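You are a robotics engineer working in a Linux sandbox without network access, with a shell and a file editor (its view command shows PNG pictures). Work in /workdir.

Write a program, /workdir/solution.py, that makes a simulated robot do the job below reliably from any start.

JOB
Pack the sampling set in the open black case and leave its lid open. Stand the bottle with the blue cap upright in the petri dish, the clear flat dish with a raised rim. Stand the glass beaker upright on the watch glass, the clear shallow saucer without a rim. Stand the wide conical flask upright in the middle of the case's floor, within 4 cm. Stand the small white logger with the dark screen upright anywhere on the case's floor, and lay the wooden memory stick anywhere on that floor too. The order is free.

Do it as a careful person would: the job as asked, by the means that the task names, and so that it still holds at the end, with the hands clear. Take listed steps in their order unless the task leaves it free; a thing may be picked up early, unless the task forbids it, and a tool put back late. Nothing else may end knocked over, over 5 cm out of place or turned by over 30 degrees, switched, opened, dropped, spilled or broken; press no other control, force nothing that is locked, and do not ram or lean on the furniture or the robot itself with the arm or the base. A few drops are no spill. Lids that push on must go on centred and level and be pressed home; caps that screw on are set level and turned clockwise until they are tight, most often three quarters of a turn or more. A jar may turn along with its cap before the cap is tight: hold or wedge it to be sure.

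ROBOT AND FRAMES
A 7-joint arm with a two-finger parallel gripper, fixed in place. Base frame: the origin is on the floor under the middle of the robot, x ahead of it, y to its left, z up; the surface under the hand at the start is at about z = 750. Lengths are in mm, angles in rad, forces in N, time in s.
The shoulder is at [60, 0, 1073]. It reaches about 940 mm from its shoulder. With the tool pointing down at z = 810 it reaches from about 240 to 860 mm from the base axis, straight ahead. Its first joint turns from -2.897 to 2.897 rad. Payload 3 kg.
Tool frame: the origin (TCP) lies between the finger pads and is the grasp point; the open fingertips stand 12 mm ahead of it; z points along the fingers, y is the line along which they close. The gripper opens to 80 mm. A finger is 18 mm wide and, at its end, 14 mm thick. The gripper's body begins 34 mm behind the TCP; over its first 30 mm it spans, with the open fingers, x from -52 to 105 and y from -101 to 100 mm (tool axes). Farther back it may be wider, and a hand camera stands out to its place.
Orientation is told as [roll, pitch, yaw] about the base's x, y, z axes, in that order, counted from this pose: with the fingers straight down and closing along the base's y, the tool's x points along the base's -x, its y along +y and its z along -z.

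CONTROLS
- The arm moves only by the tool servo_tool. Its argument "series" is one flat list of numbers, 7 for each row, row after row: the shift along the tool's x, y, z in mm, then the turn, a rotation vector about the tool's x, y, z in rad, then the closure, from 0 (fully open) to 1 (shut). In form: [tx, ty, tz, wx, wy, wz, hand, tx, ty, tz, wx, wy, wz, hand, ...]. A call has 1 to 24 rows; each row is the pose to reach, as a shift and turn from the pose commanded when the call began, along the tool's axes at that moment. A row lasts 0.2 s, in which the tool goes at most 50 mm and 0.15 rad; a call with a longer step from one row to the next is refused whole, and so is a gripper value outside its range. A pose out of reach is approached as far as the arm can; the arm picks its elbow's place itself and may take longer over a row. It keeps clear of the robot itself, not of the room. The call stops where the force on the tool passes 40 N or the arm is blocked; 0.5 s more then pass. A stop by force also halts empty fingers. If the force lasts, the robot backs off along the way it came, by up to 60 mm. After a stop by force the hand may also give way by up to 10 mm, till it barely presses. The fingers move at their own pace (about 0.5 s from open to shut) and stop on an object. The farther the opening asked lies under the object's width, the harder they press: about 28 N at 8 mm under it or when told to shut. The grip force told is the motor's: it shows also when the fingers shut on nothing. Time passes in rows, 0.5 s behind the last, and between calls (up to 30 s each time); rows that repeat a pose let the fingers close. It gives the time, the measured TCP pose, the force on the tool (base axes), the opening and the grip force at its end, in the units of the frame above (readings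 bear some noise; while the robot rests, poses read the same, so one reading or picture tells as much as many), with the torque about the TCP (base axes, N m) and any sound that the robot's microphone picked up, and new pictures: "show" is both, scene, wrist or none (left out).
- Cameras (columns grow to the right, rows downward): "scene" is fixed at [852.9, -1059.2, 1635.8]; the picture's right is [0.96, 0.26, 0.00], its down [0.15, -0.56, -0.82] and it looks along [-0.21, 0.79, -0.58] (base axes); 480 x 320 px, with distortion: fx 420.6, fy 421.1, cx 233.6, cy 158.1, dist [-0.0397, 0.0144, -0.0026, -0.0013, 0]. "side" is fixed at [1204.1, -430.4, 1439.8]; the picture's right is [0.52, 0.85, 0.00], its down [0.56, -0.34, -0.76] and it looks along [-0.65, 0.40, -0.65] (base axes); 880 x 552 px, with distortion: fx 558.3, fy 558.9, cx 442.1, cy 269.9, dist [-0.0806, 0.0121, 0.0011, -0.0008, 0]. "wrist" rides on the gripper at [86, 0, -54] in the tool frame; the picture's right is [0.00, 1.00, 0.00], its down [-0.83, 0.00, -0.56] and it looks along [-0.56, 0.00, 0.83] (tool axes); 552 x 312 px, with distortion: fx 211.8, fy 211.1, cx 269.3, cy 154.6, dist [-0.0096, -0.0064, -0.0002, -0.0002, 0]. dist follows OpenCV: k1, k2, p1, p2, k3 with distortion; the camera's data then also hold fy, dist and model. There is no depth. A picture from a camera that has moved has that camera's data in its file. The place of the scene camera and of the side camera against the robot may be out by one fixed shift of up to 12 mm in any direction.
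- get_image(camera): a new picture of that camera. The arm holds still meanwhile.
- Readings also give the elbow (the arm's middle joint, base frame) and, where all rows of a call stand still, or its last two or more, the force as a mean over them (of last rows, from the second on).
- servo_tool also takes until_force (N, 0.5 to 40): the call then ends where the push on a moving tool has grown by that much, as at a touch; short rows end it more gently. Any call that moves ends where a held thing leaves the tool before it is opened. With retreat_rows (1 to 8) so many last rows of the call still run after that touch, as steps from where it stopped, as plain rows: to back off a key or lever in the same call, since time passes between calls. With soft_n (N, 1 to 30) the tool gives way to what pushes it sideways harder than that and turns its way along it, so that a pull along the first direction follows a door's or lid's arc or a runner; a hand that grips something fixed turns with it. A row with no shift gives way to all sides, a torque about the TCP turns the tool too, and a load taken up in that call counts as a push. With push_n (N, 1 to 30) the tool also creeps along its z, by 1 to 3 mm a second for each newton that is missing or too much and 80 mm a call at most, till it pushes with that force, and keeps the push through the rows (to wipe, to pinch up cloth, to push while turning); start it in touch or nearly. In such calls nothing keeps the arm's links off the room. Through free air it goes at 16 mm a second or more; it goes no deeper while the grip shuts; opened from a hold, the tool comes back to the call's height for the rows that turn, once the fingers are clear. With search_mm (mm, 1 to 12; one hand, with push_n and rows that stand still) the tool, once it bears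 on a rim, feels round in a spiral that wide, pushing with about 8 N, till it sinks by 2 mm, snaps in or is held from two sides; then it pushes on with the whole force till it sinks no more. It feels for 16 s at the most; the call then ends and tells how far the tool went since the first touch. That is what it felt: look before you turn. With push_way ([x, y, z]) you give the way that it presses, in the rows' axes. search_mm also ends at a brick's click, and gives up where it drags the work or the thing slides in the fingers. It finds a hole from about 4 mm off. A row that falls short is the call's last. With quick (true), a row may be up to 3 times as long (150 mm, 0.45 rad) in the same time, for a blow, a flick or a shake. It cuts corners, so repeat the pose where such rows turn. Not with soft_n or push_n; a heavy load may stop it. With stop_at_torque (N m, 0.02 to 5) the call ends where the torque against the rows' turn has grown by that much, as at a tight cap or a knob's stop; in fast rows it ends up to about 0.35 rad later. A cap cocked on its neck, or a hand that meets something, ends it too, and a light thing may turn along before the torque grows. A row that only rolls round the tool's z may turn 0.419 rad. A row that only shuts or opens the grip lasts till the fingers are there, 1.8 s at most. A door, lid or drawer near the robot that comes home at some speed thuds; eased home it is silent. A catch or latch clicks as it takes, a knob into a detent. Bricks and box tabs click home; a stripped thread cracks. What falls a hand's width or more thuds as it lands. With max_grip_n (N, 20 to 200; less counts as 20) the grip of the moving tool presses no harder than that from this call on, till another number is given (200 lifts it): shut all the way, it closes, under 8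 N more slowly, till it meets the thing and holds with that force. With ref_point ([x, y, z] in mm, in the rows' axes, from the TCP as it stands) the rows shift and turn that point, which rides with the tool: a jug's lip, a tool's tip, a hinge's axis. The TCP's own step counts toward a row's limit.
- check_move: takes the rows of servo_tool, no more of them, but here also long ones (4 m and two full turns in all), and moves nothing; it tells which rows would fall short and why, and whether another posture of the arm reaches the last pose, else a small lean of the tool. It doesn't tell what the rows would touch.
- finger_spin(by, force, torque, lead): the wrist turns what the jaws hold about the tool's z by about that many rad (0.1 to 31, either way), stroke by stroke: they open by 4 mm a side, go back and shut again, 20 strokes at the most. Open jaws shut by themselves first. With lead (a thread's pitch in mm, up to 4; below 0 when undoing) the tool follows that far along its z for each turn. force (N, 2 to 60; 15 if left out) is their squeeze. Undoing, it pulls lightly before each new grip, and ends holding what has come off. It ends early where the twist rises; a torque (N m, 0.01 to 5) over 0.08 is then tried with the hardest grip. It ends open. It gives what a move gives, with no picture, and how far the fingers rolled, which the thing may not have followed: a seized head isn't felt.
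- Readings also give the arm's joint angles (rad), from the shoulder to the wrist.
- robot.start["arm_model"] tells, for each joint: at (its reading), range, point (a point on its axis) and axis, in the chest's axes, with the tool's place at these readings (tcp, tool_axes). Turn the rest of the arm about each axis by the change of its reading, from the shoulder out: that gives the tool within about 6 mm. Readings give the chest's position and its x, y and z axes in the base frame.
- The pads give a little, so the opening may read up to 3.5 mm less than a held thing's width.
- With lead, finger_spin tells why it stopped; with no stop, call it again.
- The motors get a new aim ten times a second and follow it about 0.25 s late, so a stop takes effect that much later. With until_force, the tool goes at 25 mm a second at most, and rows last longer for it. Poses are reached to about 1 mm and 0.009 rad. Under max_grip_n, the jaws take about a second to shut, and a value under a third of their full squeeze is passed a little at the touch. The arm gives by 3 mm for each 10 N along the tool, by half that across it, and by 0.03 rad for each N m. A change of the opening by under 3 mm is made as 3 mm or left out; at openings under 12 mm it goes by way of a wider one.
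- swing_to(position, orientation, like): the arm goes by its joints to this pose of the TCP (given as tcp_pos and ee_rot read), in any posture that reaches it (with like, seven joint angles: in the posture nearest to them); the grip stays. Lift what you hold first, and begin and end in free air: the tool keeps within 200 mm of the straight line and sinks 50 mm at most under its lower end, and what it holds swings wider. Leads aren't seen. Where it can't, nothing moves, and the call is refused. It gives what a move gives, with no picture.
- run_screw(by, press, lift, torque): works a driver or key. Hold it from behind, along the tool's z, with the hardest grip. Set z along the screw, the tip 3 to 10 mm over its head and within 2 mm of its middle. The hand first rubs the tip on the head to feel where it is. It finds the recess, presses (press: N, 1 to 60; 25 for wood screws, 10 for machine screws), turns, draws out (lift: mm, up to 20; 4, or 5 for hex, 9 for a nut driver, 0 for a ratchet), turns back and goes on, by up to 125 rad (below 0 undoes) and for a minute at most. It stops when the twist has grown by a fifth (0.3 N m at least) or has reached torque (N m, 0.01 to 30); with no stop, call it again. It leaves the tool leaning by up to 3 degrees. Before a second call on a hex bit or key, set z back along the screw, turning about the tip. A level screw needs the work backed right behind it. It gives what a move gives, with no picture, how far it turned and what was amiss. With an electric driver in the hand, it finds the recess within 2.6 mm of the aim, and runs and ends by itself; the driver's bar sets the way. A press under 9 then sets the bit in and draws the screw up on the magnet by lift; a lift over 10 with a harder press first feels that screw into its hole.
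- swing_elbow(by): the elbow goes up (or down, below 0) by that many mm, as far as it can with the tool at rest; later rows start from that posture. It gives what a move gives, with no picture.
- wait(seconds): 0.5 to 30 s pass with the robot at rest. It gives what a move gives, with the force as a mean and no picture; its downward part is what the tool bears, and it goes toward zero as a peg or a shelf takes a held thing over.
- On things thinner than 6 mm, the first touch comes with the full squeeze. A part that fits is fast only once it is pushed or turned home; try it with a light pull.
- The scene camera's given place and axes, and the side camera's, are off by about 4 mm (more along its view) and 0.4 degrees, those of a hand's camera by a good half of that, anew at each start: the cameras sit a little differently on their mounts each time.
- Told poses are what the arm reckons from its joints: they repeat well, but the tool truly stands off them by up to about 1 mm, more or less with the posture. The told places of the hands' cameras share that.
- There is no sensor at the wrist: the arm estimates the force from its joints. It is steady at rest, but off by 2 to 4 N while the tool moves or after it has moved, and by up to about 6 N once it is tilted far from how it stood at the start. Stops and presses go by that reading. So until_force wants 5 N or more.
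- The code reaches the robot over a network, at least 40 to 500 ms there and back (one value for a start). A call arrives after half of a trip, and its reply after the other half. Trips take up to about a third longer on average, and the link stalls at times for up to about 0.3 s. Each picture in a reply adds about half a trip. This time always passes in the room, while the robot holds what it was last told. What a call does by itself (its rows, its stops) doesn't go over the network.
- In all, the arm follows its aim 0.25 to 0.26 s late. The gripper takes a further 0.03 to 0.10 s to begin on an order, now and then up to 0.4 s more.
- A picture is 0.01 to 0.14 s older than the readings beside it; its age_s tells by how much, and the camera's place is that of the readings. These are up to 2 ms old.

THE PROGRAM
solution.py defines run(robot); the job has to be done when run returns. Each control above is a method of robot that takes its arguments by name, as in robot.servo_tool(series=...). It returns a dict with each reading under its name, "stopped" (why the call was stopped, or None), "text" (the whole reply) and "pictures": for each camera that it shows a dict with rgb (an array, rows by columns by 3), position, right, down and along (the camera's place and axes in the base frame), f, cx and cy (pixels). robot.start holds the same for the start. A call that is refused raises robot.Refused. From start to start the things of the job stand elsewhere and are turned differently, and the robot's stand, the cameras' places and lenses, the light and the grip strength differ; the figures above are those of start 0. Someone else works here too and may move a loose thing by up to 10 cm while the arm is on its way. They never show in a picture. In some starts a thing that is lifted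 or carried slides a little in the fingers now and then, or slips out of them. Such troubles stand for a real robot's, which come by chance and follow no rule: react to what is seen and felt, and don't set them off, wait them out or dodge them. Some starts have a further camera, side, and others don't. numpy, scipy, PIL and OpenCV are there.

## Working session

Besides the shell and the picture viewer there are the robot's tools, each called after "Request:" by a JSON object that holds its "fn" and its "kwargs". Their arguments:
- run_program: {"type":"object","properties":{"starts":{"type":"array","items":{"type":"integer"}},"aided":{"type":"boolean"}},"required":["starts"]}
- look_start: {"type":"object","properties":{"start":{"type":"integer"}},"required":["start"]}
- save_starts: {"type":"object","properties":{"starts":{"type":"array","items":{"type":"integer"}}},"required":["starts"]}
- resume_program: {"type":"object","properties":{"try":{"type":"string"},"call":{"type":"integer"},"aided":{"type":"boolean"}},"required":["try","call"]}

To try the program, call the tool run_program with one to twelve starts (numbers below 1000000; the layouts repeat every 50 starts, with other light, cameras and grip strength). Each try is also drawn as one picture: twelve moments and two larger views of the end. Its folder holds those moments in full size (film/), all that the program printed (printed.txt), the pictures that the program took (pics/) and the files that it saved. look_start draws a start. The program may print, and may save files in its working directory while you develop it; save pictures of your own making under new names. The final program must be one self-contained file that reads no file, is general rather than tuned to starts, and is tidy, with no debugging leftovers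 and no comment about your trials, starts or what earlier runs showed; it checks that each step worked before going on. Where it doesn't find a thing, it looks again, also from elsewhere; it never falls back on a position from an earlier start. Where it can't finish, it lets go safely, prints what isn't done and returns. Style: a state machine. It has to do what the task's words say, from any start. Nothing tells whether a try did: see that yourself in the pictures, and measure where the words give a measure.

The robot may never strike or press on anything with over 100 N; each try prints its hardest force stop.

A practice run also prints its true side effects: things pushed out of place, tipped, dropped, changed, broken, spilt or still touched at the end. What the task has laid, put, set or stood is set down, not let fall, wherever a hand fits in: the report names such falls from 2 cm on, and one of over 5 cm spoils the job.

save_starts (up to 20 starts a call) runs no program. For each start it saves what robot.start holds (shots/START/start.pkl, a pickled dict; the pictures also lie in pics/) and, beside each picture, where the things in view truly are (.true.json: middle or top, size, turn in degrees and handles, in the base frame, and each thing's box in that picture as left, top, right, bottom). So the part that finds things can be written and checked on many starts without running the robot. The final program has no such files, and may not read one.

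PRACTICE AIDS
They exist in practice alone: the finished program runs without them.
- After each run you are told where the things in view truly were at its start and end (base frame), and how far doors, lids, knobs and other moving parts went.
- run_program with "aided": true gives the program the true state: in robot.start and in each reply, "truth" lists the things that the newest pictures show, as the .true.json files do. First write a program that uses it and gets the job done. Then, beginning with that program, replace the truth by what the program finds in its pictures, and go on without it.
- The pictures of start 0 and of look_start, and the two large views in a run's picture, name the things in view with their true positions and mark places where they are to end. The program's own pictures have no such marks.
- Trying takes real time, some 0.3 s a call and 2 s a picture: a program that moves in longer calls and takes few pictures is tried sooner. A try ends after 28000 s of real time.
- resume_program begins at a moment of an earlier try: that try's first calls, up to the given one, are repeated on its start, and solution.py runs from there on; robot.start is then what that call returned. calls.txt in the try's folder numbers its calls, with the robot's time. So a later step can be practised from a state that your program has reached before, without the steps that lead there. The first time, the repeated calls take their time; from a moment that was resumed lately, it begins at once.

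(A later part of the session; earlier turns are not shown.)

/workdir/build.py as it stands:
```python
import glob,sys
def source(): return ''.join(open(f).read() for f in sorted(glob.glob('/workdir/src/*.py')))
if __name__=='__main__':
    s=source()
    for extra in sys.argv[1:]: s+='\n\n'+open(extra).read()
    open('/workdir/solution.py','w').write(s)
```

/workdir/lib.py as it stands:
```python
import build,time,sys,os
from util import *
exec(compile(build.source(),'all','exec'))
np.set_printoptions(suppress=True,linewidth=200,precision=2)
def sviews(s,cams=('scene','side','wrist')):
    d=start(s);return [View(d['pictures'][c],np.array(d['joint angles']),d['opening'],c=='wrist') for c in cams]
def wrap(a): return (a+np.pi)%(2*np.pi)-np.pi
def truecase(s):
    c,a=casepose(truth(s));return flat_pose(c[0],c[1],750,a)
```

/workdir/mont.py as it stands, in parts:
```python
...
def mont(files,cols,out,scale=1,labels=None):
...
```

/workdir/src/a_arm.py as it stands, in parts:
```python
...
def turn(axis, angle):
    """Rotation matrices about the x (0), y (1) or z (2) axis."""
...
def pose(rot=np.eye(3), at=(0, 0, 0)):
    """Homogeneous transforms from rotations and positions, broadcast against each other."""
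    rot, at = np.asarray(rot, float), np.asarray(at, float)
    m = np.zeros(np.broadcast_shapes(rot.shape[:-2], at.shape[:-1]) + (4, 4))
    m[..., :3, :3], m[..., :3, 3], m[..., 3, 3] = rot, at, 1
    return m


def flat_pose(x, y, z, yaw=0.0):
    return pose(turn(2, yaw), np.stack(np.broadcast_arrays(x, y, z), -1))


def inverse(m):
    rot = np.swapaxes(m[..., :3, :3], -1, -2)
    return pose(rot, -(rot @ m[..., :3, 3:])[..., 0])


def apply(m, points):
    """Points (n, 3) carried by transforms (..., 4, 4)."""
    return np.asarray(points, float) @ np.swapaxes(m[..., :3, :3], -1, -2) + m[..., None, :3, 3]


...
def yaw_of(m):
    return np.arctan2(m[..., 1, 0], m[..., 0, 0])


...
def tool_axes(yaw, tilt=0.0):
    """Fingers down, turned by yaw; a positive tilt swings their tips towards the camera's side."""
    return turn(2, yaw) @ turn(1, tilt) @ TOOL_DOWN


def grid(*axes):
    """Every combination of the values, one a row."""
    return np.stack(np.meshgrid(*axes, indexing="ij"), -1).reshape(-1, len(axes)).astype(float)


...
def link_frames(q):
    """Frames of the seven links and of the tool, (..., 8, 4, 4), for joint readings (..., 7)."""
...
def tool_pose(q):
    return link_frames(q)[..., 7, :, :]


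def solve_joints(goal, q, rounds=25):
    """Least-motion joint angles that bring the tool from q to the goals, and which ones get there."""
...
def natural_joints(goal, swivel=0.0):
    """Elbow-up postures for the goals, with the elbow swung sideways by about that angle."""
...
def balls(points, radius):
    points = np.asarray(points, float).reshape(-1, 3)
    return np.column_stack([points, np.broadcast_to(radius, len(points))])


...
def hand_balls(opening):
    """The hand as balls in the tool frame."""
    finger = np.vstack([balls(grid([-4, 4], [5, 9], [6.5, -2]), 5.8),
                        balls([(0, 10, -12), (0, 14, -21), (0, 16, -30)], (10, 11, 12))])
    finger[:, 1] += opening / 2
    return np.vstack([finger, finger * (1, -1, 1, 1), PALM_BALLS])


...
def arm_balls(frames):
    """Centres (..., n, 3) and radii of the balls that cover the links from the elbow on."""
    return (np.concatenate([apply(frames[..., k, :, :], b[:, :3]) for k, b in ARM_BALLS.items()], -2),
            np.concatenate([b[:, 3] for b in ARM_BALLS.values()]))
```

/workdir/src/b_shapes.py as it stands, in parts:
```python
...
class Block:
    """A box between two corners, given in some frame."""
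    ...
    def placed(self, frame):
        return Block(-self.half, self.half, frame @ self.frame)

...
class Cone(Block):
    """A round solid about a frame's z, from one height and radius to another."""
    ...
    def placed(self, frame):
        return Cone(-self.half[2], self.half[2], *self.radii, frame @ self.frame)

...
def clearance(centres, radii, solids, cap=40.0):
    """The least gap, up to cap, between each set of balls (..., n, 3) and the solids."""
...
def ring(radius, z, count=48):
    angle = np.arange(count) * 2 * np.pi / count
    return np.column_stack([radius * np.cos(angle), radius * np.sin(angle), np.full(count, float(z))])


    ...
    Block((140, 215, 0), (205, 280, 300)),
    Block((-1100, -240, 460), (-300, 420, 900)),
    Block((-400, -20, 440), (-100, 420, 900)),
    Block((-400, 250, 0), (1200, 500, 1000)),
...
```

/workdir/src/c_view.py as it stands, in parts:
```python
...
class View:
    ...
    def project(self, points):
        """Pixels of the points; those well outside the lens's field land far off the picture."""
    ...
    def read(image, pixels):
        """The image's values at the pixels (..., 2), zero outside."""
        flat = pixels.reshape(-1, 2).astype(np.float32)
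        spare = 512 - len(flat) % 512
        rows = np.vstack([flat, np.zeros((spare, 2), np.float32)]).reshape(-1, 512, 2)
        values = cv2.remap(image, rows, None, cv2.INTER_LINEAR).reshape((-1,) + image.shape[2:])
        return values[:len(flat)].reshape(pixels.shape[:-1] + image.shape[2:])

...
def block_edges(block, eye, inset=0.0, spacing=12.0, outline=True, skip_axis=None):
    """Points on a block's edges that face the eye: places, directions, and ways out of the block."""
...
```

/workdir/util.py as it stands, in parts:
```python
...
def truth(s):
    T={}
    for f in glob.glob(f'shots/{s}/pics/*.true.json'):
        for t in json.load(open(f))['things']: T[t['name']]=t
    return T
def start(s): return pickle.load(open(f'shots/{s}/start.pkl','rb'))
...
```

```bash
cd /workdir && cat > src/e_things.py <<'EOF'


# ---------------------------------------------------------------- the things and how they are held

def stance_pose(stance):
    """Tool poses for stances: rows of x, y, z, yaw and tilt."""
    return pose(tool_axes(stance[..., 3], stance[..., 4]), stance[..., :3])


def stance_of(tool):
    yaw = np.arctan2(-tool[0, 1], tool[1, 1])
    return np.array([*tool[:3, 3], yaw, np.arctan2(*-(turn(2, -yaw) @ tool[:3, 2])[::2])])


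def stance_at(spot, grip):
    """The stances that take things at spots (x, y, z, yaw) by grips, which are stances in their frames."""
    spot, grip = np.asarray(spot, float), np.asarray(grip, float)
    at = spot[..., :3] + (turn(2, spot[..., 3]) @ grip[..., :3, None])[..., 0]
    return np.concatenate([at, np.stack(np.broadcast_arrays(spot[..., 3] + grip[..., 3], grip[..., 4]), -1)], -1)


def spot_frame(spot):
    return flat_pose(*np.moveaxis(np.asarray(spot, float), -1, 0))


def shifted(stance, shift):
    shift = np.asarray(shift, float)
    return stance + np.concatenate([shift, np.zeros(shift.shape[:-1] + (stance.shape[-1] - 3,))], -1)


def backed_off(stance, distance):
    return shifted(stance, -distance * stance_pose(stance)[..., :3, 2])


class Grip:
    """One way to hold a thing: the stances that do it, the width held and how much it is disliked."""

    def __init__(self, yaws, tilt, height, width, opening, cost, back=0.0):
        yaws = np.asarray(yaws, float)
        self.stances = np.column_stack([back * np.cos(yaws), back * np.sin(yaws), np.full(len(yaws), height),
                                        yaws, np.full(len(yaws), tilt)])
        self.width, self.opening, self.cost = width, opening, cost


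class Kind:
    """A thing's shape, as solids and as balls in the frame of its foot, and its grips."""

    def __init__(self, name, height, solids, cover, grips):
        self.name, self.height, self.solids, self.cover = name, height, solids, cover
        self.grips = [g for g in grips if clearance(
            apply(stance_pose(g.stances[:1]), PALM_BALLS[:, :3]), PALM_BALLS[:, 3], solids)[0] > 3]


def round_cover(*rings):
    """Balls that line a round thing, ring by ring of radius and height."""
    return np.vstack([balls(ring(r - 6, z, 16 if r > 25 else 8), 6) for r, z in rings])


def block_cover(half_x, half_y, height, radius):
    steps = [np.linspace(low + radius, high - radius, int((high - low) / (3 * radius)) + 2)
             for low, high in ((-half_x, half_x), (-half_y, half_y), (0, height))]
    return balls(np.unique(grid(*steps), axis=0), radius + 0.5)


ALL_YAWS = np.radians(np.arange(0, 360, 15))
ALONG, ACROSS = np.array([0, np.pi]), np.array([QUARTER, -QUARTER])


def tilts(*degrees):
    return np.radians(sorted({sign * d for d in degrees for sign in (1, -1)}))


BOTTLE = Kind("bottle", 142, [Cone(0, 100, 35, 35), Cone(100, 116, 35, 22), Cone(116, 142, 23.5, 23.5)],
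              round_cover((35, 6), (35, 24), (35, 42), (35, 60), (35, 78), (35, 96), (23.5, 122), (23.5, 136)),
              [Grip(ALL_YAWS, t, 130, 47, 76, abs(t)) for t in tilts(0, 10, 20, 30, 45, 60)])
BEAKER = Kind("beaker", 95, [Cone(0, 95, 35.5, 35.5)],
              round_cover((35, 6), (35, 24), (35, 42), (35, 60), (35, 76), (39, 89)),
              [Grip(ALL_YAWS, t, 80 + 6 * abs(t), 69, 80, 2 * abs(t)) for t in tilts(0, 8, 15, 22, 30, 38)])
FLASK = Kind("flask", 145, [Cone(0, 14, 42, 42), Cone(14, 105, 42, 17), Cone(105, 145, 18, 18)],
             round_cover((42, 6), (40, 22), (35, 40), (29, 62), (23, 85), (18, 110), (18, 139)),
             [Grip(ALL_YAWS, t, 126, 33, 70, abs(t)) for t in tilts(0, 15, 30, 45, 60)])
LOGGER = Kind("logger", 76, [Block((-34, -14, 0), (34, 14, 70)), Block((-26, -14, 70), (26, 14, 78))],
              block_cover(34, 14, 76, 6),
              [Grip(ALONG, t, 58, 28, 60, abs(t), -np.clip(20 * t, -15, 15)) for t in tilts(0, 15, 30, 42, 52, 62, 72)]
              + [Grip(ACROSS, t, 55, 68, 80, 0.7 + abs(t)) for t in tilts(0, 15, 30, 42, 52, 62, 72)])
STICK = Kind("stick", 10, [Block((-10.5, -32, 0), (10.5, 32, 10))], block_cover(10.5, 32, 10, 4.5),
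             [Grip(yaws, t, 1.5 + 12 * np.cos(t) + 8 * abs(np.sin(t)), width, opening, cost + abs(t))
              for yaws, width, opening, cost in ((ACROSS, 21, 40, 0), (ACROSS, 21, 29, 0.6), (ALONG, 64, 78, 1))
              for t in tilts(0, 12, 24, 36, 48)])
KINDS = [STICK, LOGGER, BEAKER, BOTTLE, FLASK]
EOF
cat > src/f_plan.py <<'EOF'


# ---------------------------------------------------------------- planning moves

TRUNK = [Cone(-400, 130, 105, 105, pose(at=SHOULDER)), Block((-260, -190, 0), (190, 190, 745))]
HAND_CORNERS = np.vstack([balls(grid([0], [-76, 76], [-98, -60]), 30), PALM_BALLS[-3:-2]])
ARM_SLACK = 8.0


def straight(*stances, count=5):
    """Evenly spaced stances along the lines through the given ones, without the first."""
    share = np.linspace(0, 1, count + 1)[1:, None]
    return np.concatenate([a[..., None, :] + share * (b - a)[..., None, :]
                           for a, b in zip(stances, stances[1:])], -2)


def effort(paths, shift=1.0, spin=1 / 300):
    """The lengths of the steps of paths, in units of that shift or that spin, whichever is more."""
    steps = np.diff(paths, axis=-2)
    return np.maximum(np.linalg.norm(steps[..., :3], axis=-1) / shift, np.linalg.norm(steps[..., 3:], axis=-1) / spin)


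def crowding(gap, least):
    """The cost of coming that close to something; below the least gap it is endless."""
    return np.where(gap < least, np.inf, 10 / np.maximum(gap + 2, 1))


class Space:
    """The room as it stands for a hand with some opening and load."""

    def __init__(self, solids, opening, load=np.zeros((0, 4))):
        self.solids = list(solids)
        self.cover = np.vstack([hand_balls(opening), load])

    def hand_gap(self, stances):
        return clearance(apply(stance_pose(stances), self.cover[:, :3]), self.cover[:, 3], self.solids + TRUNK)

    def arm_cost(self, joints):
        """The cost of postures, for nearness to the room, to the hand and to the joints' limits."""
        frames = link_frames(joints)
        gap = clearance(*arm_balls(frames), self.solids) - ARM_SLACK
        corners = apply(inverse(frames[..., 4, :, :]) @ frames[..., 7, :, :], HAND_CORNERS[:, :3])
        forearm = ARM_BALLS[4]
        apart = np.linalg.norm(corners[..., None, :] - forearm[:, :3], axis=-1) - HAND_CORNERS[:, 3:] - forearm[:, 3]
        slack = np.minimum(joints - JOINT_LOW, JOINT_HIGH - joints).min(-1)
        return crowding(np.minimum(gap, apart.min((-1, -2))), 2) + 0.04 / (slack + 0.03)

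    def posture_cost(self, stances):
        """The cost of the best of a few elbow-up postures at each stance; endless out of reach."""
        cost = np.full(len(stances), np.inf)
        goals = stance_pose(stances)
        near = np.linalg.norm(goals[:, :3, 3] - 207 * goals[:, :3, 2] - SHOULDER, axis=1) < 805
        for swivel in (0, 0.5, -0.5):
            todo = np.flatnonzero(near & np.isinf(cost))
            if len(todo):
                joints, reached = natural_joints(goals[todo], swivel)
                cost[todo] = np.where(reached, self.arm_cost(joints) + abs(swivel), np.inf)
        return cost

    def follow(self, joints, paths):
        """The postures in which the arm ends these paths, and the worst cost on the way."""
        joints = np.array(np.broadcast_to(joints, (len(paths), 7)))
        cost = np.zeros(len(paths))
        for k in range(paths.shape[1]):
            alive = np.flatnonzero(np.isfinite(cost))
            if len(alive):
                after, reached = solve_joints(stance_pose(paths[alive, k]), joints[alive], 8)
                smooth = np.abs(after - joints[alive]).max(1) < 0.45
                joints[alive] = after
                cost[alive] = np.where(reached & smooth, np.maximum(cost[alive], self.arm_cost(after)), np.inf)
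        return joints, cost

    def route(self, joints, start, endings, costs, rounds=6):
        """A curve from the start to one of the endings (paths) that the arm can then follow.

        Gives the curve, the ending's index and the last posture, or None.
        """
        random = np.random.default_rng(0)
        share = np.linspace(0, 1, 33)[:, None]
        blend = np.hstack([(1 - share) ** 3, 3 * share * (1 - share) ** 2, 3 * share ** 2 * (1 - share), share ** 3])
        count, best = 160, (np.inf, None)
        for attempt in range(rounds):
            odds = np.exp(-(costs - costs.min()) / (0.4 + 0.4 * attempt))
            chosen = random.choice(len(costs), count, p=odds / odds.sum())
            tails = endings[chosen].copy()
            spin = (tails[:, 0, 3] - start[3] + np.pi) % (2 * np.pi) - np.pi
            spin -= 2 * np.pi * np.sign(spin) * (np.abs(joints[6] - spin - (JOINT_LOW[6] + JOINT_HIGH[6]) / 2)
                                                 > random.uniform(2.2, 4.5, count))
            tails[..., 3] += (start[3] + spin - tails[:, 0, 3])[:, None]
            ends = np.stack([np.broadcast_to(start, (count, 5)), tails[:, 0]], 1)
            along = random.uniform(0, 0.5, (count, 2, 2)).repeat((3, 2), 2)
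            guides = ends + along * (ends[:, ::-1] - ends)
            size = random.uniform(0, 1, (count, 1, 1)) * (1 + attempt / 3)
            guides[..., :3] += size * (random.normal(0, 90, (count, 2, 3)) + random.uniform(0, 330, (count, 2, 1)) * UP)
            guides[..., :2] *= 1 - size * random.uniform(-0.1, 0.3, (count, 2, 1))
            curves = blend @ np.concatenate([ends[:, :1], guides, ends[:, 1:]], 1)
            gaps = self.hand_gap(curves)
            from_ends = np.linalg.norm(curves[:, :, None, :3] - ends[:, None, :, :3], axis=-1)
            least = np.minimum(18, (gaps[:, None, [0, -1]] - 1 + 0.15 * from_ends).min(-1))
            cost = costs[chosen] + effort(curves).sum(1) / 600 + 2 * crowding(gaps, least).mean(1)
            trial = [k for k in np.argsort(cost)[:60] if np.isfinite(cost[k])]
            last, arm = self.follow(joints, np.concatenate([curves[trial], tails[trial, 1:]], 1))
            for k, total, posture in zip(trial, cost[trial] + arm, last):
                if total < best[0]:
                    best = total, (curves[k], chosen[k], posture)
            if best[1] is not None and (attempt > 0 or best[0] < costs.min() + 3.5):
                break
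        return best[1]
EOF
cat > src/g_world.py <<'EOF'


# ---------------------------------------------------------------- what is known of the room, and how to pack it

FLOOR_LEVEL = BENCH_Z + FLOOR_Z
PETRI, WATCH_GLASS = "petri dish", "watch glass"
DISH_SOLIDS = {PETRI: [Cone(0, 14, 44, 44)], WATCH_GLASS: [Cone(0, 13, 40, 40)]}
DISH_FOR = {BOTTLE: PETRI, BEAKER: WATCH_GLASS}
SEAT = {PETRI: 2.0, WATCH_GLASS: 9.0}
APPROACH, LIFT = 65.0, 25.0


class World:
    """The frames of the furniture, the spots (x, y, z, yaw) of the things, and what else is in the way."""

    def __init__(self):
        self.workstation = self.case = None
        self.spots, self.dishes, self.clutter = {}, {}, {}
        self.packed = set()

    def furniture(self):
        return ([BENCH] + placed(WORKSTATION, self.workstation)
                + placed(CASE_WALLS + [CASE_FLOOR, LID, LID_CATCH], self.case))

    def solids(self, without=(), floors=True):
        found = [s for s in self.furniture() if floors or s.frame[2, 3] + s.half[2] > FLOOR_LEVEL + 1]
        found += [s for kind, spot in self.spots.items() if kind not in without
                  for s in placed(kind.solids, spot_frame(spot))]
        found += [s for name, spot in self.dishes.items() if name not in without
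                  for s in placed(DISH_SOLIDS[name], spot_frame(spot))]
        return found + [s for name, group in self.clutter.items() if name not in without for s in group]

    def in_case(self, points):
        return apply(inverse(self.case), points)

    def berths(self, kind):
        """Places on which the thing may be stood, and the cost of each."""
        if kind in DISH_FOR:
            name = DISH_FOR[kind]
            return (self.dishes[name][:3] + SEAT[name] * UP)[None], np.zeros(1)
        if kind is FLASK:
            local = grid(np.arange(-32, 33, 8), np.arange(-32, 33, 8), [FLOOR_Z])
            off = np.hypot(local[:, 0], local[:, 1])
            return apply(self.case, local[off < 34]), (off[off < 34] / 28) ** 2
        local = grid(np.arange(-112, 113, 16), np.arange(-96, 97, 16), [FLOOR_Z])
        return apply(self.case, local), np.zeros(len(local))

    def kept_free(self, kind):
        """The room that the things still to come will need."""
        solids = []
        for other in (BOTTLE, BEAKER, FLASK):
            if other is not kind and other not in self.packed and kind not in DISH_FOR:
                points, cost = self.berths(other)
                if other is FLASK:
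                    around = self.solids(without=[FLASK, kind], floors=False)
                    cost = cost + crowding(clearance(points[:, None] + FLASK.cover[:, :3], FLASK.cover[:, 3], around), -50)
                solids.append(Cone(0, other.height, 44, 40, pose(at=points[np.argmin(cost)])))
        return solids


def best_of(costs, count):
    order = np.argsort(costs)[:count]
    return order[np.isfinite(costs[order])]


def pick_ways(world, kind, grip):
    """Paths from the air into the grip and up again with the thing, and their costs."""
    stances = stance_at(world.spots[kind], grip.stances)
    paths = straight(backed_off(stances, APPROACH * 1.2), stances, shifted(stances, LIFT * UP))
    space = Space(world.solids(without=[kind]), grip.opening)
    beside = Space([s for s in space.solids if s.frame[2, 3] + s.half[2] > world.spots[kind][2] + 1], grip.opening)
    cost = grip.cost + crowding(beside.hand_gap(paths).min(1), 1) + np.where(space.hand_gap(stances) < 0, np.inf, 0)
    if kind is BEAKER:
        cost += np.where(np.abs(np.sin(grip.stances[:, 3])) > 0.75, np.inf, 0)
    alive = np.isfinite(cost)
    cost[alive] += space.posture_cost(stances[alive])
    return paths, cost


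def load_of(kind, held):
    """The balls of a thing in the frame of the tool that holds it by that stance."""
    return balls(apply(inverse(stance_pose(held)), kind.cover[:, :3]), kind.cover[:, 3])


def place_ways(world, kind, held, opening):
    """Paths that lower a thing held by that stance onto a berth and back off, their costs and the thing's spots."""
    points, cost = world.berths(kind)
    pairs = grid(np.arange(len(points)), ALL_YAWS - held[3] + yaw_of(world.case))
    index = pairs[:, 0].astype(int)
    spots, cost = np.column_stack([points[index], pairs[:, 1]]), cost[index]
    without = [kind, DISH_FOR.get(kind)]
    beside = world.solids(without, floors=False) + world.kept_free(kind)
    gap = clearance(apply(spot_frame(spots), kind.cover[:, :3]), kind.cover[:, 3], beside)
    cost = cost + (crowding(gap, 3) if kind not in DISH_FOR else 0)
    space = Space(world.solids(without), opening)
    stances = stance_at(spots, held)
    keep = best_of(cost, 900)
    cost[keep] += crowding(Space(world.solids(without, floors=False), opening).hand_gap(stances[keep]), 2)
    keep = keep[best_of(cost[keep], 300)]
    cost[keep] += space.posture_cost(stances[keep]) + np.where(space.hand_gap(stances[keep]) < 0, np.inf, 0)
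    keep = keep[best_of(cost[keep], 40)]
    spots, stances, cost = spots[keep], stances[keep], cost[keep]
    aside = -14 * world.case[:3, 1] * (kind in DISH_FOR)
    down = straight(shifted(stances, 75 * UP + aside), shifted(stances, 60 * UP + aside * 0.75),
                    shifted(stances, 18 * UP), stances, count=2)
    paths = np.concatenate([down, straight(stances, backed_off(stances, APPROACH), count=4)], 1)
    loaded = Space(world.solids(without, floors=False), opening, load_of(kind, held))
    cost += np.where((loaded.hand_gap(down).min(1) < (-2 if kind in DISH_FOR else 2))
                     | (space.hand_gap(paths).min(1) < 0), np.inf, 0)
    keep = best_of(cost, 40)
    return paths[keep], cost[keep], spots[keep]


def plan_transfer(world, kind, joints, start, opening):
    """The best grip with which the thing can be fetched and packed, and the route to it; None if there is none."""
    options = []
    for grip in kind.grips:
        paths, cost = pick_ways(world, kind, grip)
        if np.isfinite(cost).any():
            options.append((cost.min(), grip, paths, cost))
    ranked = []
    for least, grip, paths, cost in sorted(options, key=lambda o: o[0]):
        if len(ranked) >= 3 and least + 1.2 > min(r[0] for r in ranked):
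            break
        placing = place_ways(world, kind, grip.stances[np.argmin(cost)], grip.opening)[1]
        if len(placing):
            ranked.append((least + placing.min(), grip, paths, cost))
    for total, grip, paths, cost in sorted(ranked, key=lambda r: r[0])[:6]:
        keep = best_of(cost, 12)
        there = Space(world.solids(), max(opening, grip.opening)).route(joints, start, paths[keep], cost[keep])
        if there is None:
            continue
        curve, index, posture = there
        held, lifted = grip.stances[keep[index]], paths[keep[index], -1]
        ways, costs, spots = place_ways(world, kind, held, grip.opening)
        loaded = Space(world.solids(without=[kind]), grip.width, load_of(kind, held))
        onward = loaded.route(posture, lifted, ways, costs) if len(costs) else None
        if onward is not None:
            return grip, held, curve, total, onward, ways[onward[1]], spots[onward[1]]
    return None
EOF
cat > t5.py <<'EOF'
from lib import *
NAMES={'water bottle':BOTTLE,'lab beaker':BEAKER,'conical flask':FLASK,'room logger':LOGGER,'wooden memory stick':STICK}
WS=pickle.load(open('ws_scene,side,wrist.pkl','rb'))
def alltruth(s):
    T={}
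    for k in (s%50,s%50+50):
        if os.path.exists(f'shots/{k}'): T={**truth(k),**T}
    return T
def trueworld(s):
    T=alltruth(s);w=World();w.case=truecase(s);w.workstation=WS[s]
    for n,k in NAMES.items():
        if n in T: t=T[n];w.spots[k]=np.array([*t['centre'][:2],t['foot_top_z'][0],np.radians(t['yaw'])])
    for n,p in ((PETRI,(-90,68,4)),(WATCH_GLASS,(90,68,4))): w.dishes[n]=np.array([*apply(w.case,[p])[0],0])
    return w
if __name__=='__main__':
  for k in KINDS: print(k.name,len(k.grips),[round(np.degrees(g.stances[0,4])) for g in k.grips])
  for s in map(int,sys.argv[1:]):
    w=trueworld(s);d=start(s);q=np.array(d['joint angles']);st=stance_of(tool_pose(q));out=f'{s}: ';t0=time.time()
    for k in KINDS:
        if k not in w.spots: out+=f' {k.name} unknown |';continue
        p=plan_transfer(w,k,q,st,80)
        if p is None: out+=f' {k.name} FAIL |';continue
        grip,held,curve,total,onward,way,spot=p
        out+=f' {k.name} w{grip.width} t{np.degrees(held[4]):.0f} c{total:.1f} |'
        q=onward[2];st=way[-1];w.spots[k]=spot;w.packed.add(k)
    print(out,round(time.time()-t0),'s',flush=True)
EOF
python t5.py 0 1 2 3 4 5
```

```text
stick 27 [-48, -36, -24, -12, 0, 12, 24, 36, 48, -48, -36, -24, -12, 0, 12, 24, 36, 48, -48, -36, -24, -12, 0, 12, 24, 36, 48]
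logger 18 [-30, -15, 0, 15, 30, -72, -62, -52, -42, -30, -15, 0, 15, 30, 42, 52, 62, 72]
beaker 11 [-38, -30, -22, -15, -8, 0, 8, 15, 22, 30, 38]
bottle 11 [-60, -45, -30, -20, -10, 0, 10, 20, 30, 45, 60]
flask 9 [-60, -45, -30, -15, 0, 15, 30, 45, 60]
0:  stick w21 t0 c2.0 | logger FAIL | beaker w69 t-22 c2.2 | bottle w47 t-20 c1.7 | flask w33 t0 c1.5 | 6 s
1:  stick FAIL | logger FAIL | beaker FAIL | bottle FAIL | flask FAIL | 7 s
2:  stick w21 t-12 c2.7 | logger w68 t62 c3.7 | beaker w69 t38 c3.4 | bottle w47 t60 c2.6 | flask w33 t15 c2.0 | 9 s
3:  stick w21 t0 c2.0 | logger w28 t30 c2.2 | beaker w69 t-22 c2.4 | bottle w47 t-20 c1.7 | flask w33 t0 c1.7 | 5 s
4:  stick FAIL | logger FAIL | beaker FAIL | bottle FAIL | flask FAIL | 6 s
5:  stick w21 t-24 c5.0 | logger w28 t30 c2.6 | beaker w69 t38 c3.2 | bottle w47 t-30 c2.0 | flask w33 t15 c1.9 | 10 s
```

```bash
cd /workdir && sed -i 's/abs(t), -np.clip(20 \* t, -15, 15))/abs(t), np.clip(22 * t, -17, 17))/' src/e_things.py && cat > t6.py <<'EOF'
from t5 import *
for s in (1,4):
    w=trueworld(s);d=start(s);q=np.array(d['joint angles']);st=stance_of(tool_pose(q));print(q,st,d['tcp_pos'],d['ee_rot'],d['chest position'])
    sp=Space(w.solids(),80);print(sp.hand_gap(st[None]),sp.arm_cost(q[None]))
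    print([round(float(Space([x],80).hand_gap(st[None])[0])) for x in w.solids()])
print([ (s,np.round(start(s)['chest position']).tolist()) for s in range(0,60,3)])
EOF
python t6.py
```

```text
[ 1.18 -0.54  0.02  2.45  0.01  1.23  1.2 ] [ 196.72  360.6  1128.98   -0.      0.  ] [196.5, 360.2, 1128.5] [0.0, 0.0, 0.0] [-0.1, 0.2, 1073.2]
[29.24] [inf]
[40, 40, 40, 40, 40, 40, 29, 40, 40, 40, 40, 40, 40, 40, 40, 40, 40, 40, 40, 40, 40, 40, 40, 40, 40, 40, 40, 40, 40, 40]
[ 0.53 -0.49  0.02  2.42  0.01  1.2   0.54] [ 401.93  209.95 1123.42    0.     -0.  ] [402.0, 209.5, 1123.1] [0.0, 0.0, 0.002] [0.0, -0.1, 1073.0]
[40.] [inf]
[40, 40, 40, 40, 40, 40, 40, 40, 40, 40, 40, 40, 40, 40, 40, 40, 40, 40, 40, 40, 40, 40, 40, 40, 40, 40, 40, 40, 40, 40]
[(0, [0.0, 0.0, 1073.0]), (3, [-0.0, -0.0, 1073.0]), (6, [0.0, -0.0, 1073.0]), (9, [-0.0, -0.0, 1073.0]), (12, [-0.0, 0.0, 1073.0]), (15, [0.0, -0.0, 1073.0]), (18, [-0.0, 0.0, 1073.0]), (21, [0.0, -0.0, 1073.0]), (24, [0.0, 0.0, 1073.0]), (27, [0.0, -0.0, 1073.0]), (30, [-0.0, 0.0, 1073.0]), (33, [-0.0, 0.0, 1073.0]), (36, [-0.0, -0.0, 1073.0]), (39, [0.0, -0.0, 1073.0]), (42, [-0.0, 0.0, 1073.0]), (45, [-0.0, 0.0, 1073.0]), (48, [0.0, 0.0, 1073.0]), (51, [-0.0, -0.0, 1073.0]), (54, [-0.0, 0.0, 1073.0]), (57, [0.0, -0.0, 1073.0])]
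```

```bash
cd /workdir && cat > t6.py <<'EOF'
from t5 import *
for s in (1,4):
    w=trueworld(s);d=start(s);q=np.array(d['joint angles']);f=link_frames(q);c,r=arm_balls(f)
    print([round(float(clearance(c[None],r,[x])[0])) for x in w.solids()])
    corners = apply(inverse(f[4]) @ f[7], HAND_CORNERS[:, :3]);forearm = ARM_BALLS[4]
    print(np.linalg.norm(corners[..., None, :] - forearm[:, :3], axis=-1) - HAND_CORNERS[:, 3:] - forearm[:, 3])
EOF
python t6.py
```

```text
[40, 40, 40, 40, 40, 40, -10, 40, 40, 40, 40, 40, 40, 40, 40, 40, 40, 40, 40, 40, 40, 40, 40, 40, 40, 40, 40, 40, 40, 40]
[[203.77 166.07  37.59  65.9  160.82 137.64 116.04]
 [229.01 192.67  71.91  94.95 187.55 164.83 143.6 ]
 [323.   277.44 105.56 111.98 255.58 219.06 182.33]
 [341.27 296.39 129.35 135.08 275.08 239.22 203.33]
 [273.85 227.71  86.92  78.08 201.2  165.91 133.09]]
[40, 40, 40, 40, 40, 40, -18, 40, 40, 40, 40, 40, 40, 40, 40, 40, 40, 40, 40, 40, 40, 40, 40, 40, 40, 40, 40, 40, 40, 40]
[[235.77 200.52  65.71  99.44 199.34 176.86 154.51]
 [259.27 224.71  94.79 123.92 223.02 200.48 178.07]
 [300.44 252.86  84.12  80.96 226.15 187.69 149.69]
 [320.23 273.56 110.51 107.78 247.84 210.42 173.71]
 [237.11 194.5   69.3   71.76 175.75 146.21 119.71]]
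```

```bash
cd /workdir && cat > t7.py <<'EOF'
from t5 import *
def drawblock(im,v,b,col):
    for eye in [v.eye]:
        P,_,_=block_edges(b,eye,0,6,outline=False)
        for p in v.project(P):
            if 0<=p[0]<im.shape[1]/2 and 0<=p[1]<im.shape[0]/2: cv2.circle(im,(int(p[0]*2),int(p[1]*2)),1,col,-1)
ims=[]
for s in (1,4,8,13):
    w=trueworld(s);v=sviews(s,('scene',))[0];print(s,w.workstation[:3,3],np.degrees(yaw_of(w.workstation)),v.eye)
    im=cv2.resize(gam(v.rgb[...,::-1].astype(np.uint8),.7),None,fx=2,fy=2,interpolation=cv2.INTER_CUBIC)
    for k,b in enumerate(placed(WORKSTATION,w.workstation)):
        if k in(2,5,6):drawblock(im,v,b,[(0,0,255),(0,255,0),(255,0,0)][k%3 if k!=5 else 1])
    ims.append(im)
mont(ims,2,'v/a.png')
EOF
python t7.py
```

```text
1 [360. 582. 750.] 0.0 [ 619.4 -378.7 1681.9]
4 [666.09 227.69 750.  ] -45.0 [ 929.2  245.8 1710.9]
8 [360. 582. 750.] 0.0 [ 918.1  717.8 1549.2]
13 [410. 632. 750.] 0.0 [ 544.2 -232.4 1674.2]
```

View /workdir/v/a.png

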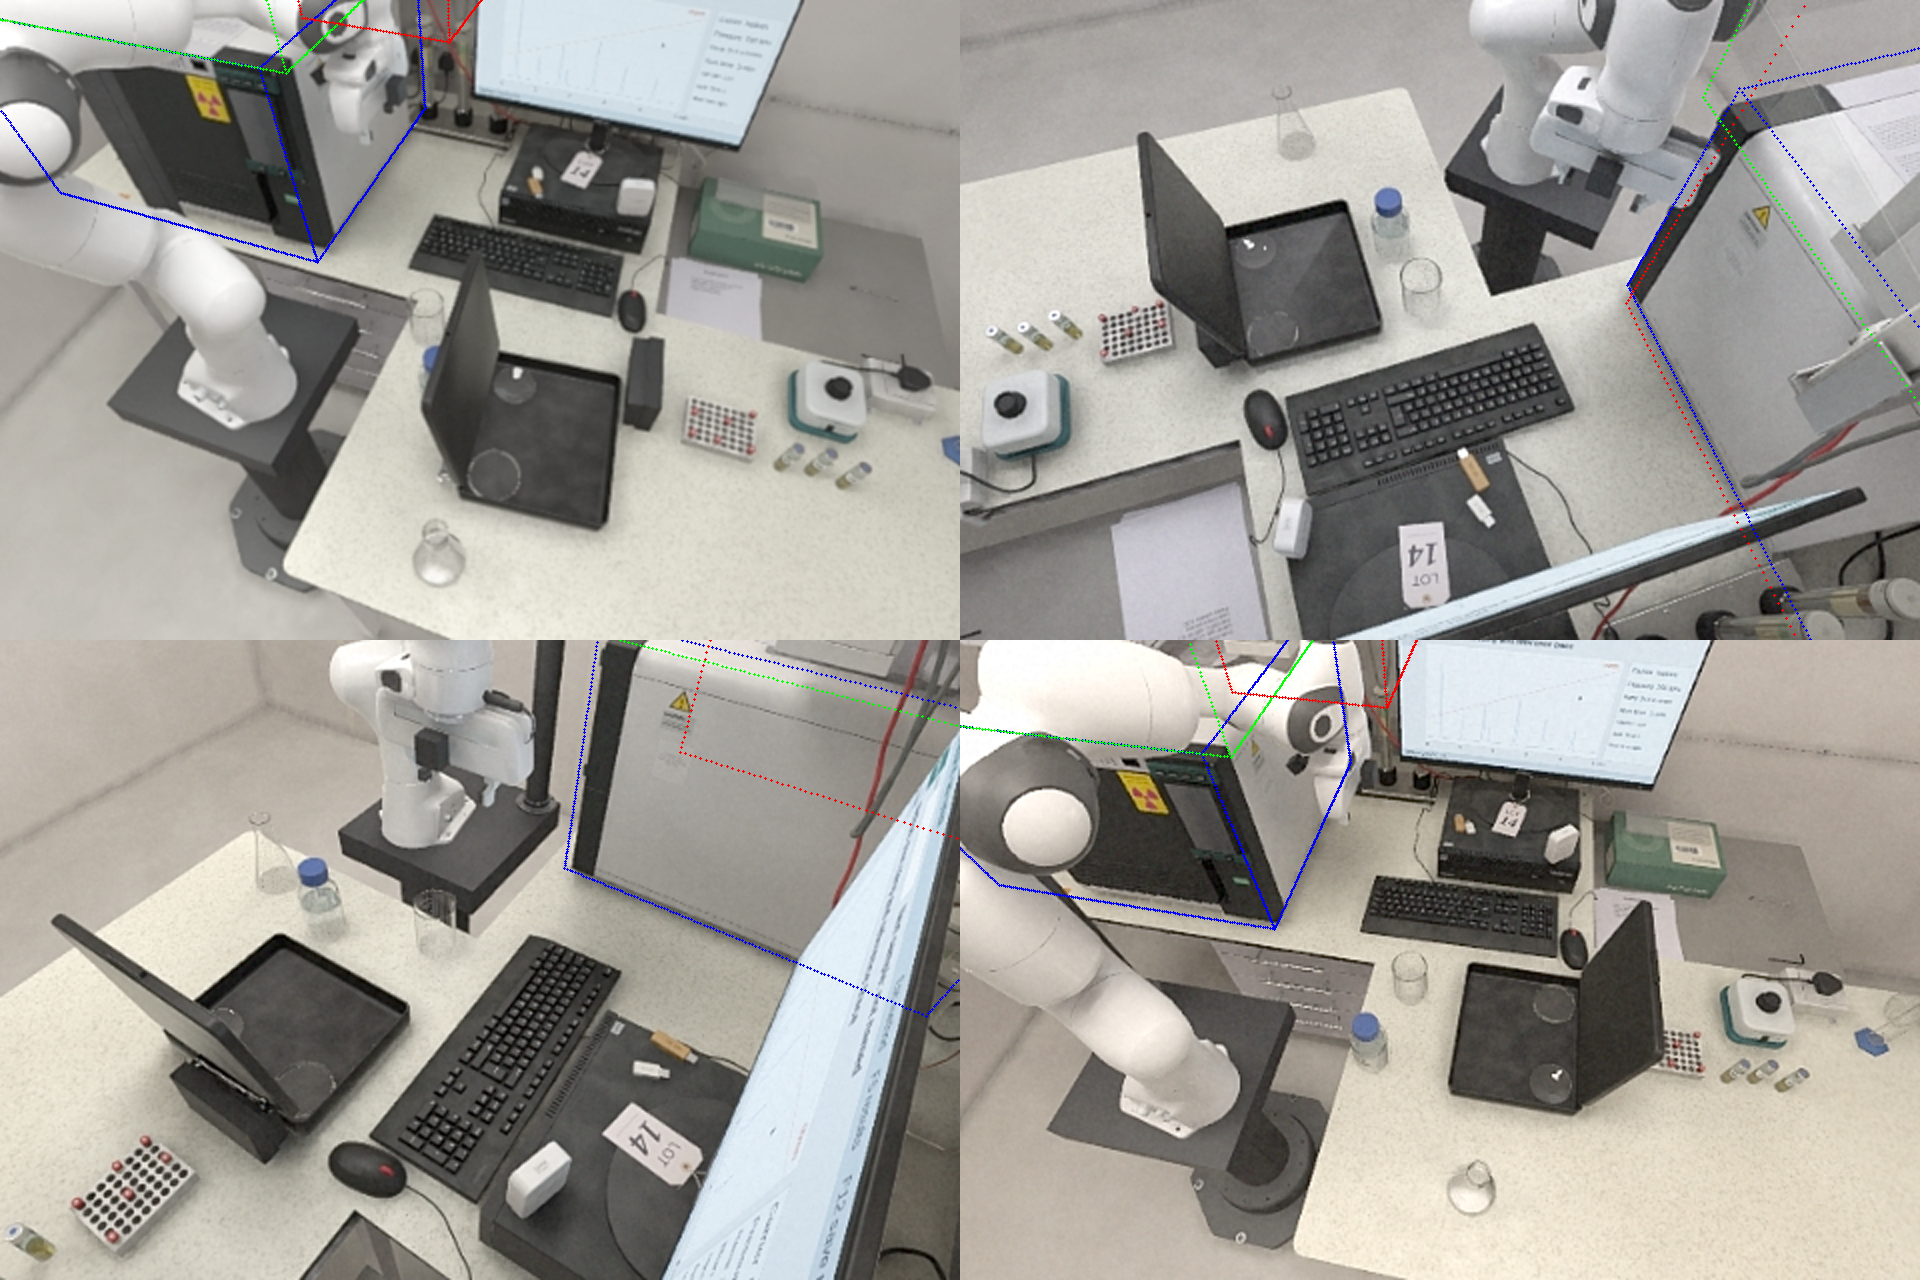

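```bash
cd /workdir && python - <<'EOF'
import re
s=open('src/b_shapes.py').read()
s=s.replace("Block((-1100, -240, 460), (-300, 420, 900))","Block((-1100, -140, 460), (-330, 420, 900))").replace("Block((-400, -20, 440), (-100, 420, 900))","Block((-400, 30, 440), (-120, 420, 900))")
open('src/b_shapes.py','w').write(s)
EOF
cat > t6.py <<'EOF'
from t5 import *
o=[]
for s in range(60):
    w=trueworld(s);d=start(s);q=np.array(d['joint angles']);f=link_frames(q);c,r=arm_balls(f);st=stance_of(tool_pose(q))
    o.append((s,round(float(clearance(c[None],r,w.solids())[0])),round(float(Space(w.solids(),80).hand_gap(st[None])[0]))))
print([x for x in o if min(x[1:])<40])
print(WS[47],alltruth(47).get('space key'),start(47)['tcp_pos'])
EOF
python t6.py; export OMP_NUM_THREADS=1 OPENBLAS_NUM_THREADS=1; (python t5.py $(seq 0 2 48) > v/e.txt &  python t5.py $(seq 1 2 49) > v/o.txt; wait); sort -n v/e.txt v/o.txt
```

```text
[(6, 19, 26), (16, 3, 40), (29, 40, 14), (30, 40, 22), (35, 40, 36), (41, 40, 37), (43, 40, 39), (44, 12, 40), (48, 40, -9), (51, 40, 35), (55, 40, 17)]
[[  0.   1.   0. 332.]
 [ -1.   0.   0. 790.]
 [  0.   0.   1. 750.]
 [  0.   0.   0.   1.]] None [425.6, -2.3, 1090.8]
0:  stick w21 t0 c2.0 | logger w28 t-30 c2.2 | beaker w69 t-22 c2.3 | bottle w47 t-20 c1.7 | flask w33 t0 c1.7 | 5 s
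beaker 11 [-38, -30, -22, -15, -8, 0, 8, 15, 22, 30, 38]
beaker 11 [-38, -30, -22, -15, -8, 0, 8, 15, 22, 30, 38]
bottle 11 [-60, -45, -30, -20, -10, 0, 10, 20, 30, 45, 60]
bottle 11 [-60, -45, -30, -20, -10, 0, 10, 20, 30, 45, 60]
flask 9 [-60, -45, -30, -15, 0, 15, 30, 45, 60]
flask 9 [-60, -45, -30, -15, 0, 15, 30, 45, 60]
logger 26 [-72, -62, -52, -42, -30, -15, 0, 15, 30, 42, 52, 62, 72, -72, -62, -52, -42, -30, -15, 0, 15, 30, 42, 52, 62, 72]
logger 26 [-72, -62, -52, -42, -30, -15, 0, 15, 30, 42, 52, 62, 72, -72, -62, -52, -42, -30, -15, 0, 15, 30, 42, 52, 62, 72]
stick 27 [-48, -36, -24, -12, 0, 12, 24, 36, 48, -48, -36, -24, -12, 0, 12, 24, 36, 48, -48, -36, -24, -12, 0, 12, 24, 36, 48]
stick 27 [-48, -36, -24, -12, 0, 12, 24, 36, 48, -48, -36, -24, -12, 0, 12, 24, 36, 48, -48, -36, -24, -12, 0, 12, 24, 36, 48]
1:  stick w21 t12 c2.3 | logger w28 t30 c2.1 | beaker w69 t-30 c2.8 | bottle FAIL | flask w33 t30 c2.0 | 8 s
2:  stick w21 t12 c2.4 | logger w68 t62 c3.7 | beaker w69 t38 c3.4 | bottle w47 t60 c2.6 | flask w33 t15 c2.0 | 8 s
3:  stick w21 t0 c2.0 | logger w28 t15 c2.0 | beaker w69 t-22 c2.5 | bottle w47 t-20 c1.7 | flask w33 t0 c1.6 | 6 s
4:  stick w21 t0 c2.0 | logger w28 t-15 c2.2 | beaker w69 t-15 c2.2 | bottle w47 t-20 c1.7 | flask w33 t0 c1.6 | 6 s
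5:  stick w21 t-24 c4.6 | logger w28 t30 c2.4 | beaker w69 t38 c3.2 | bottle w47 t-30 c2.0 | flask w33 t15 c1.9 | 11 s
6:  stick w64 t36 c3.8 | logger w28 t30 c2.2 | beaker w69 t-15 c2.3 | bottle w47 t-20 c1.6 | flask w33 t-15 c2.0 | 6 s
7:  stick w21 t0 c2.0 | logger w68 t15 c2.8 | beaker w69 t-15 c2.1 | bottle w47 t-20 c1.7 | flask w33 t30 c2.2 | 6 s
8:  stick w21 t-12 c2.2 | logger w28 t42 c2.9 | beaker w69 t-15 c2.2 | bottle w47 t-20 c1.7 | flask w33 t15 c2.0 | 7 s
9:  stick w21 t0 c2.0 | logger w68 t-42 c3.2 | beaker w69 t-15 c2.2 | bottle w47 t-20 c1.8 | flask w33 t0 c1.6 | 6 s
10:  stick w21 t0 c2.1 | logger w28 t0 c1.6 | beaker w69 t-15 c2.1 | bottle w47 t-20 c1.6 | flask w33 t0 c1.5 | 5 s
11:  stick w21 t-12 c2.5 | logger w28 t15 c1.9 | beaker w69 t38 c3.3 | bottle w47 t45 c2.5 | flask w33 t15 c1.9 | 9 s
12:  stick w21 t0 c2.1 | logger w28 t52 c2.8 | beaker w69 t-22 c3.0 | bottle w47 t45 c2.3 | flask w33 t0 c1.9 | 6 s
13:  stick w21 t-12 c2.3 | logger w28 t42 c2.5 | beaker w69 t-15 c2.1 | bottle w47 t-20 c1.7 | flask w33 t0 c1.5 | 6 s
14:  stick w21 t0 c2.0 | logger w28 t-42 c2.6 | beaker w69 t-15 c2.1 | bottle w47 t-20 c1.7 | flask w33 t-15 c2.1 | 6 s
15:  stick w21 t-12 c2.5 | logger FAIL | beaker w69 t-15 c2.1 | bottle w47 t-20 c1.7 | flask w33 t0 c1.6 | 10 s
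16:  stick FAIL | logger FAIL | beaker FAIL | bottle FAIL | flask FAIL | 6 s
17:  stick w21 t12 c2.6 | logger w28 t30 c2.1 | beaker w69 t-30 c3.0 | bottle FAIL | flask w33 t15 c1.8 | 10 s
18:  stick w21 t0 c2.0 | logger w68 t-42 c3.4 | beaker w69 t-22 c2.3 | bottle w47 t-20 c1.7 | flask w33 t0 c1.5 | 6 s
19:  stick w21 t-24 c3.3 | logger w28 t-52 c3.4 | beaker w69 t-30 c2.4 | bottle w47 t-20 c2.0 | flask w33 t30 c2.1 | 12 s
20:  stick w21 t0 c2.0 | logger w28 t30 c2.3 | beaker w69 t-15 c3.0 | bottle w47 t-20 c2.3 | flask w33 t0 c1.7 | 6 s
21:  stick w21 t0 c2.0 | logger w28 t-30 c2.3 | beaker w69 t-15 c2.9 | bottle w47 t-30 c2.5 | flask w33 t-30 c2.3 | 9 s
22:  stick w21 t0 c2.0 | logger w68 t52 c3.6 | beaker w69 t38 c3.2 | bottle w47 t-10 c2.1 | flask w33 t15 c1.9 | 6 s
23:  stick w21 t0 c2.0 | logger w68 t-52 c3.5 | beaker w69 t-15 c2.5 | bottle w47 t-20 c1.7 | flask w33 t15 c1.9 | 6 s
24:  stick w21 t0 c2.0 | logger w28 t52 c2.9 | beaker w69 t-15 c2.2 | bottle w47 t-30 c1.8 | flask w33 t0 c1.6 | 5 s
25:  stick w21 t-24 c5.0 | logger w68 t-42 c4.4 | beaker w69 t-30 c3.1 | bottle w47 t-20 c1.9 | flask w33 t15 c1.8 | 14 s
26:  stick w21 t0 c2.1 | logger w68 t-30 c2.8 | beaker w69 t-30 c2.7 | bottle w47 t-20 c1.9 | flask w33 t15 c1.9 | 6 s
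27:  stick w21 t0 c2.1 | logger w68 t-42 c3.3 | beaker w69 t-15 c2.6 | bottle w47 t-20 c1.9 | flask w33 t0 c1.6 | 7 s
28:  stick w21 t0 c2.0 | logger w68 t-42 c3.5 | beaker w69 t38 c3.2 | bottle w47 t-10 c2.3 | flask w33 t15 c1.8 | 7 s
29:  stick w21 t12 c2.8 | logger w68 t-15 c2.7 | beaker w69 t-30 c3.1 | bottle w47 t-30 c1.9 | flask w33 t15 c2.0 | 7 s
30:  stick w21 t0 c2.1 | logger w28 t52 c2.8 | beaker w69 t-15 c2.1 | bottle w47 t-20 c1.7 | flask w33 t0 c1.7 | 7 s
31:  stick w21 t-12 c2.3 | logger w28 t0 c1.8 | beaker w69 t-15 c2.4 | bottle w47 t-20 c1.7 | flask w33 t0 c1.6 | 6 s
32:  stick w21 t0 c2.1 | logger w28 t0 c1.7 | beaker w69 t-15 c2.3 | bottle w47 t-30 c1.9 | flask w33 t15 c1.9 | 6 s
33:  stick w21 t12 c2.7 | logger w28 t-30 c2.4 | beaker w69 t-30 c4.3 | bottle w47 t-30 c2.1 | flask w33 t15 c1.8 | 9 s
34:  stick w21 t0 c2.0 | logger w28 t0 c1.7 | beaker w69 t-15 c2.2 | bottle w47 t-30 c1.8 | flask w33 t0 c1.6 | 7 s
35:  stick w21 t0 c2.1 | logger w68 t52 c3.6 | beaker w69 t-22 c3.1 | bottle w47 t45 c2.1 | flask w33 t-30 c2.2 | 10 s
36:  stick w21 t12 c2.5 | logger w28 t-15 c2.0 | beaker w69 t-38 c4.1 | bottle FAIL | flask w33 t-30 c2.1 | 11 s
37:  stick w21 t-24 c2.9 | logger w68 t62 c4.2 | beaker w69 t-15 c2.2 | bottle w47 t-20 c2.0 | flask w33 t0 c1.9 | 8 s
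38:  stick w21 t0 c2.0 | logger w68 t52 c3.5 | beaker w69 t-15 c2.1 | bottle w47 t-20 c1.7 | flask w33 t0 c1.5 | 7 s
39:  stick w21 t-12 c2.5 | logger w28 t15 c2.1 | beaker w69 t-15 c2.1 | bottle w47 t-30 c1.8 | flask w33 t0 c1.6 | 7 s
40:  stick w21 t-12 c2.5 | logger w68 t-30 c3.2 | beaker w69 t-15 c2.1 | bottle w47 t-20 c1.8 | flask w33 t0 c1.6 | 7 s
41:  stick w21 t-24 c2.7 | logger w28 t15 c1.9 | beaker w69 t-15 c2.9 | bottle w47 t-20 c2.1 | flask w33 t-15 c2.7 | 8 s
42:  stick w21 t-12 c2.4 | logger w28 t30 c2.2 | beaker w69 t-15 c2.1 | bottle w47 t-20 c1.7 | flask w33 t0 c1.7 | 6 s
43:  stick w21 t12 c2.3 | logger w28 t52 c2.9 | beaker w69 t38 c3.2 | bottle w47 t45 c2.1 | flask w33 t30 c2.2 | 11 s
44:  stick w21 t0 c2.1 | logger w28 t30 c2.2 | beaker w69 t-15 c2.1 | bottle w47 t-30 c1.8 | flask w33 t0 c1.7 | 6 s
45:  stick w21 t-12 c3.1 | logger w28 t-42 c2.9 | beaker w69 t38 c3.2 | bottle w47 t45 c2.2 | flask w33 t15 c2.0 | 10 s
46:  stick w21 t0 c2.0 | logger w68 t52 c3.8 | beaker w69 t-22 c3.0 | bottle w47 t45 c2.1 | flask w33 t15 c1.9 | 8 s
47:  stick w64 t-12 c4.3 | logger FAIL | beaker FAIL | bottle w47 t-45 c3.7 | flask FAIL | 3 s
48:  stick w21 t36 c2.9 | logger w28 t62 c3.2 | beaker w69 t-15 c2.1 | bottle w47 t-20 c1.7 | flask w33 t0 c1.7 | 5 s
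49:  stick w21 t-12 c2.5 | logger w28 t30 c2.1 | beaker w69 t-30 c3.0 | bottle w47 t-20 c2.1 | flask w33 t30 c2.3 | 9 s
```

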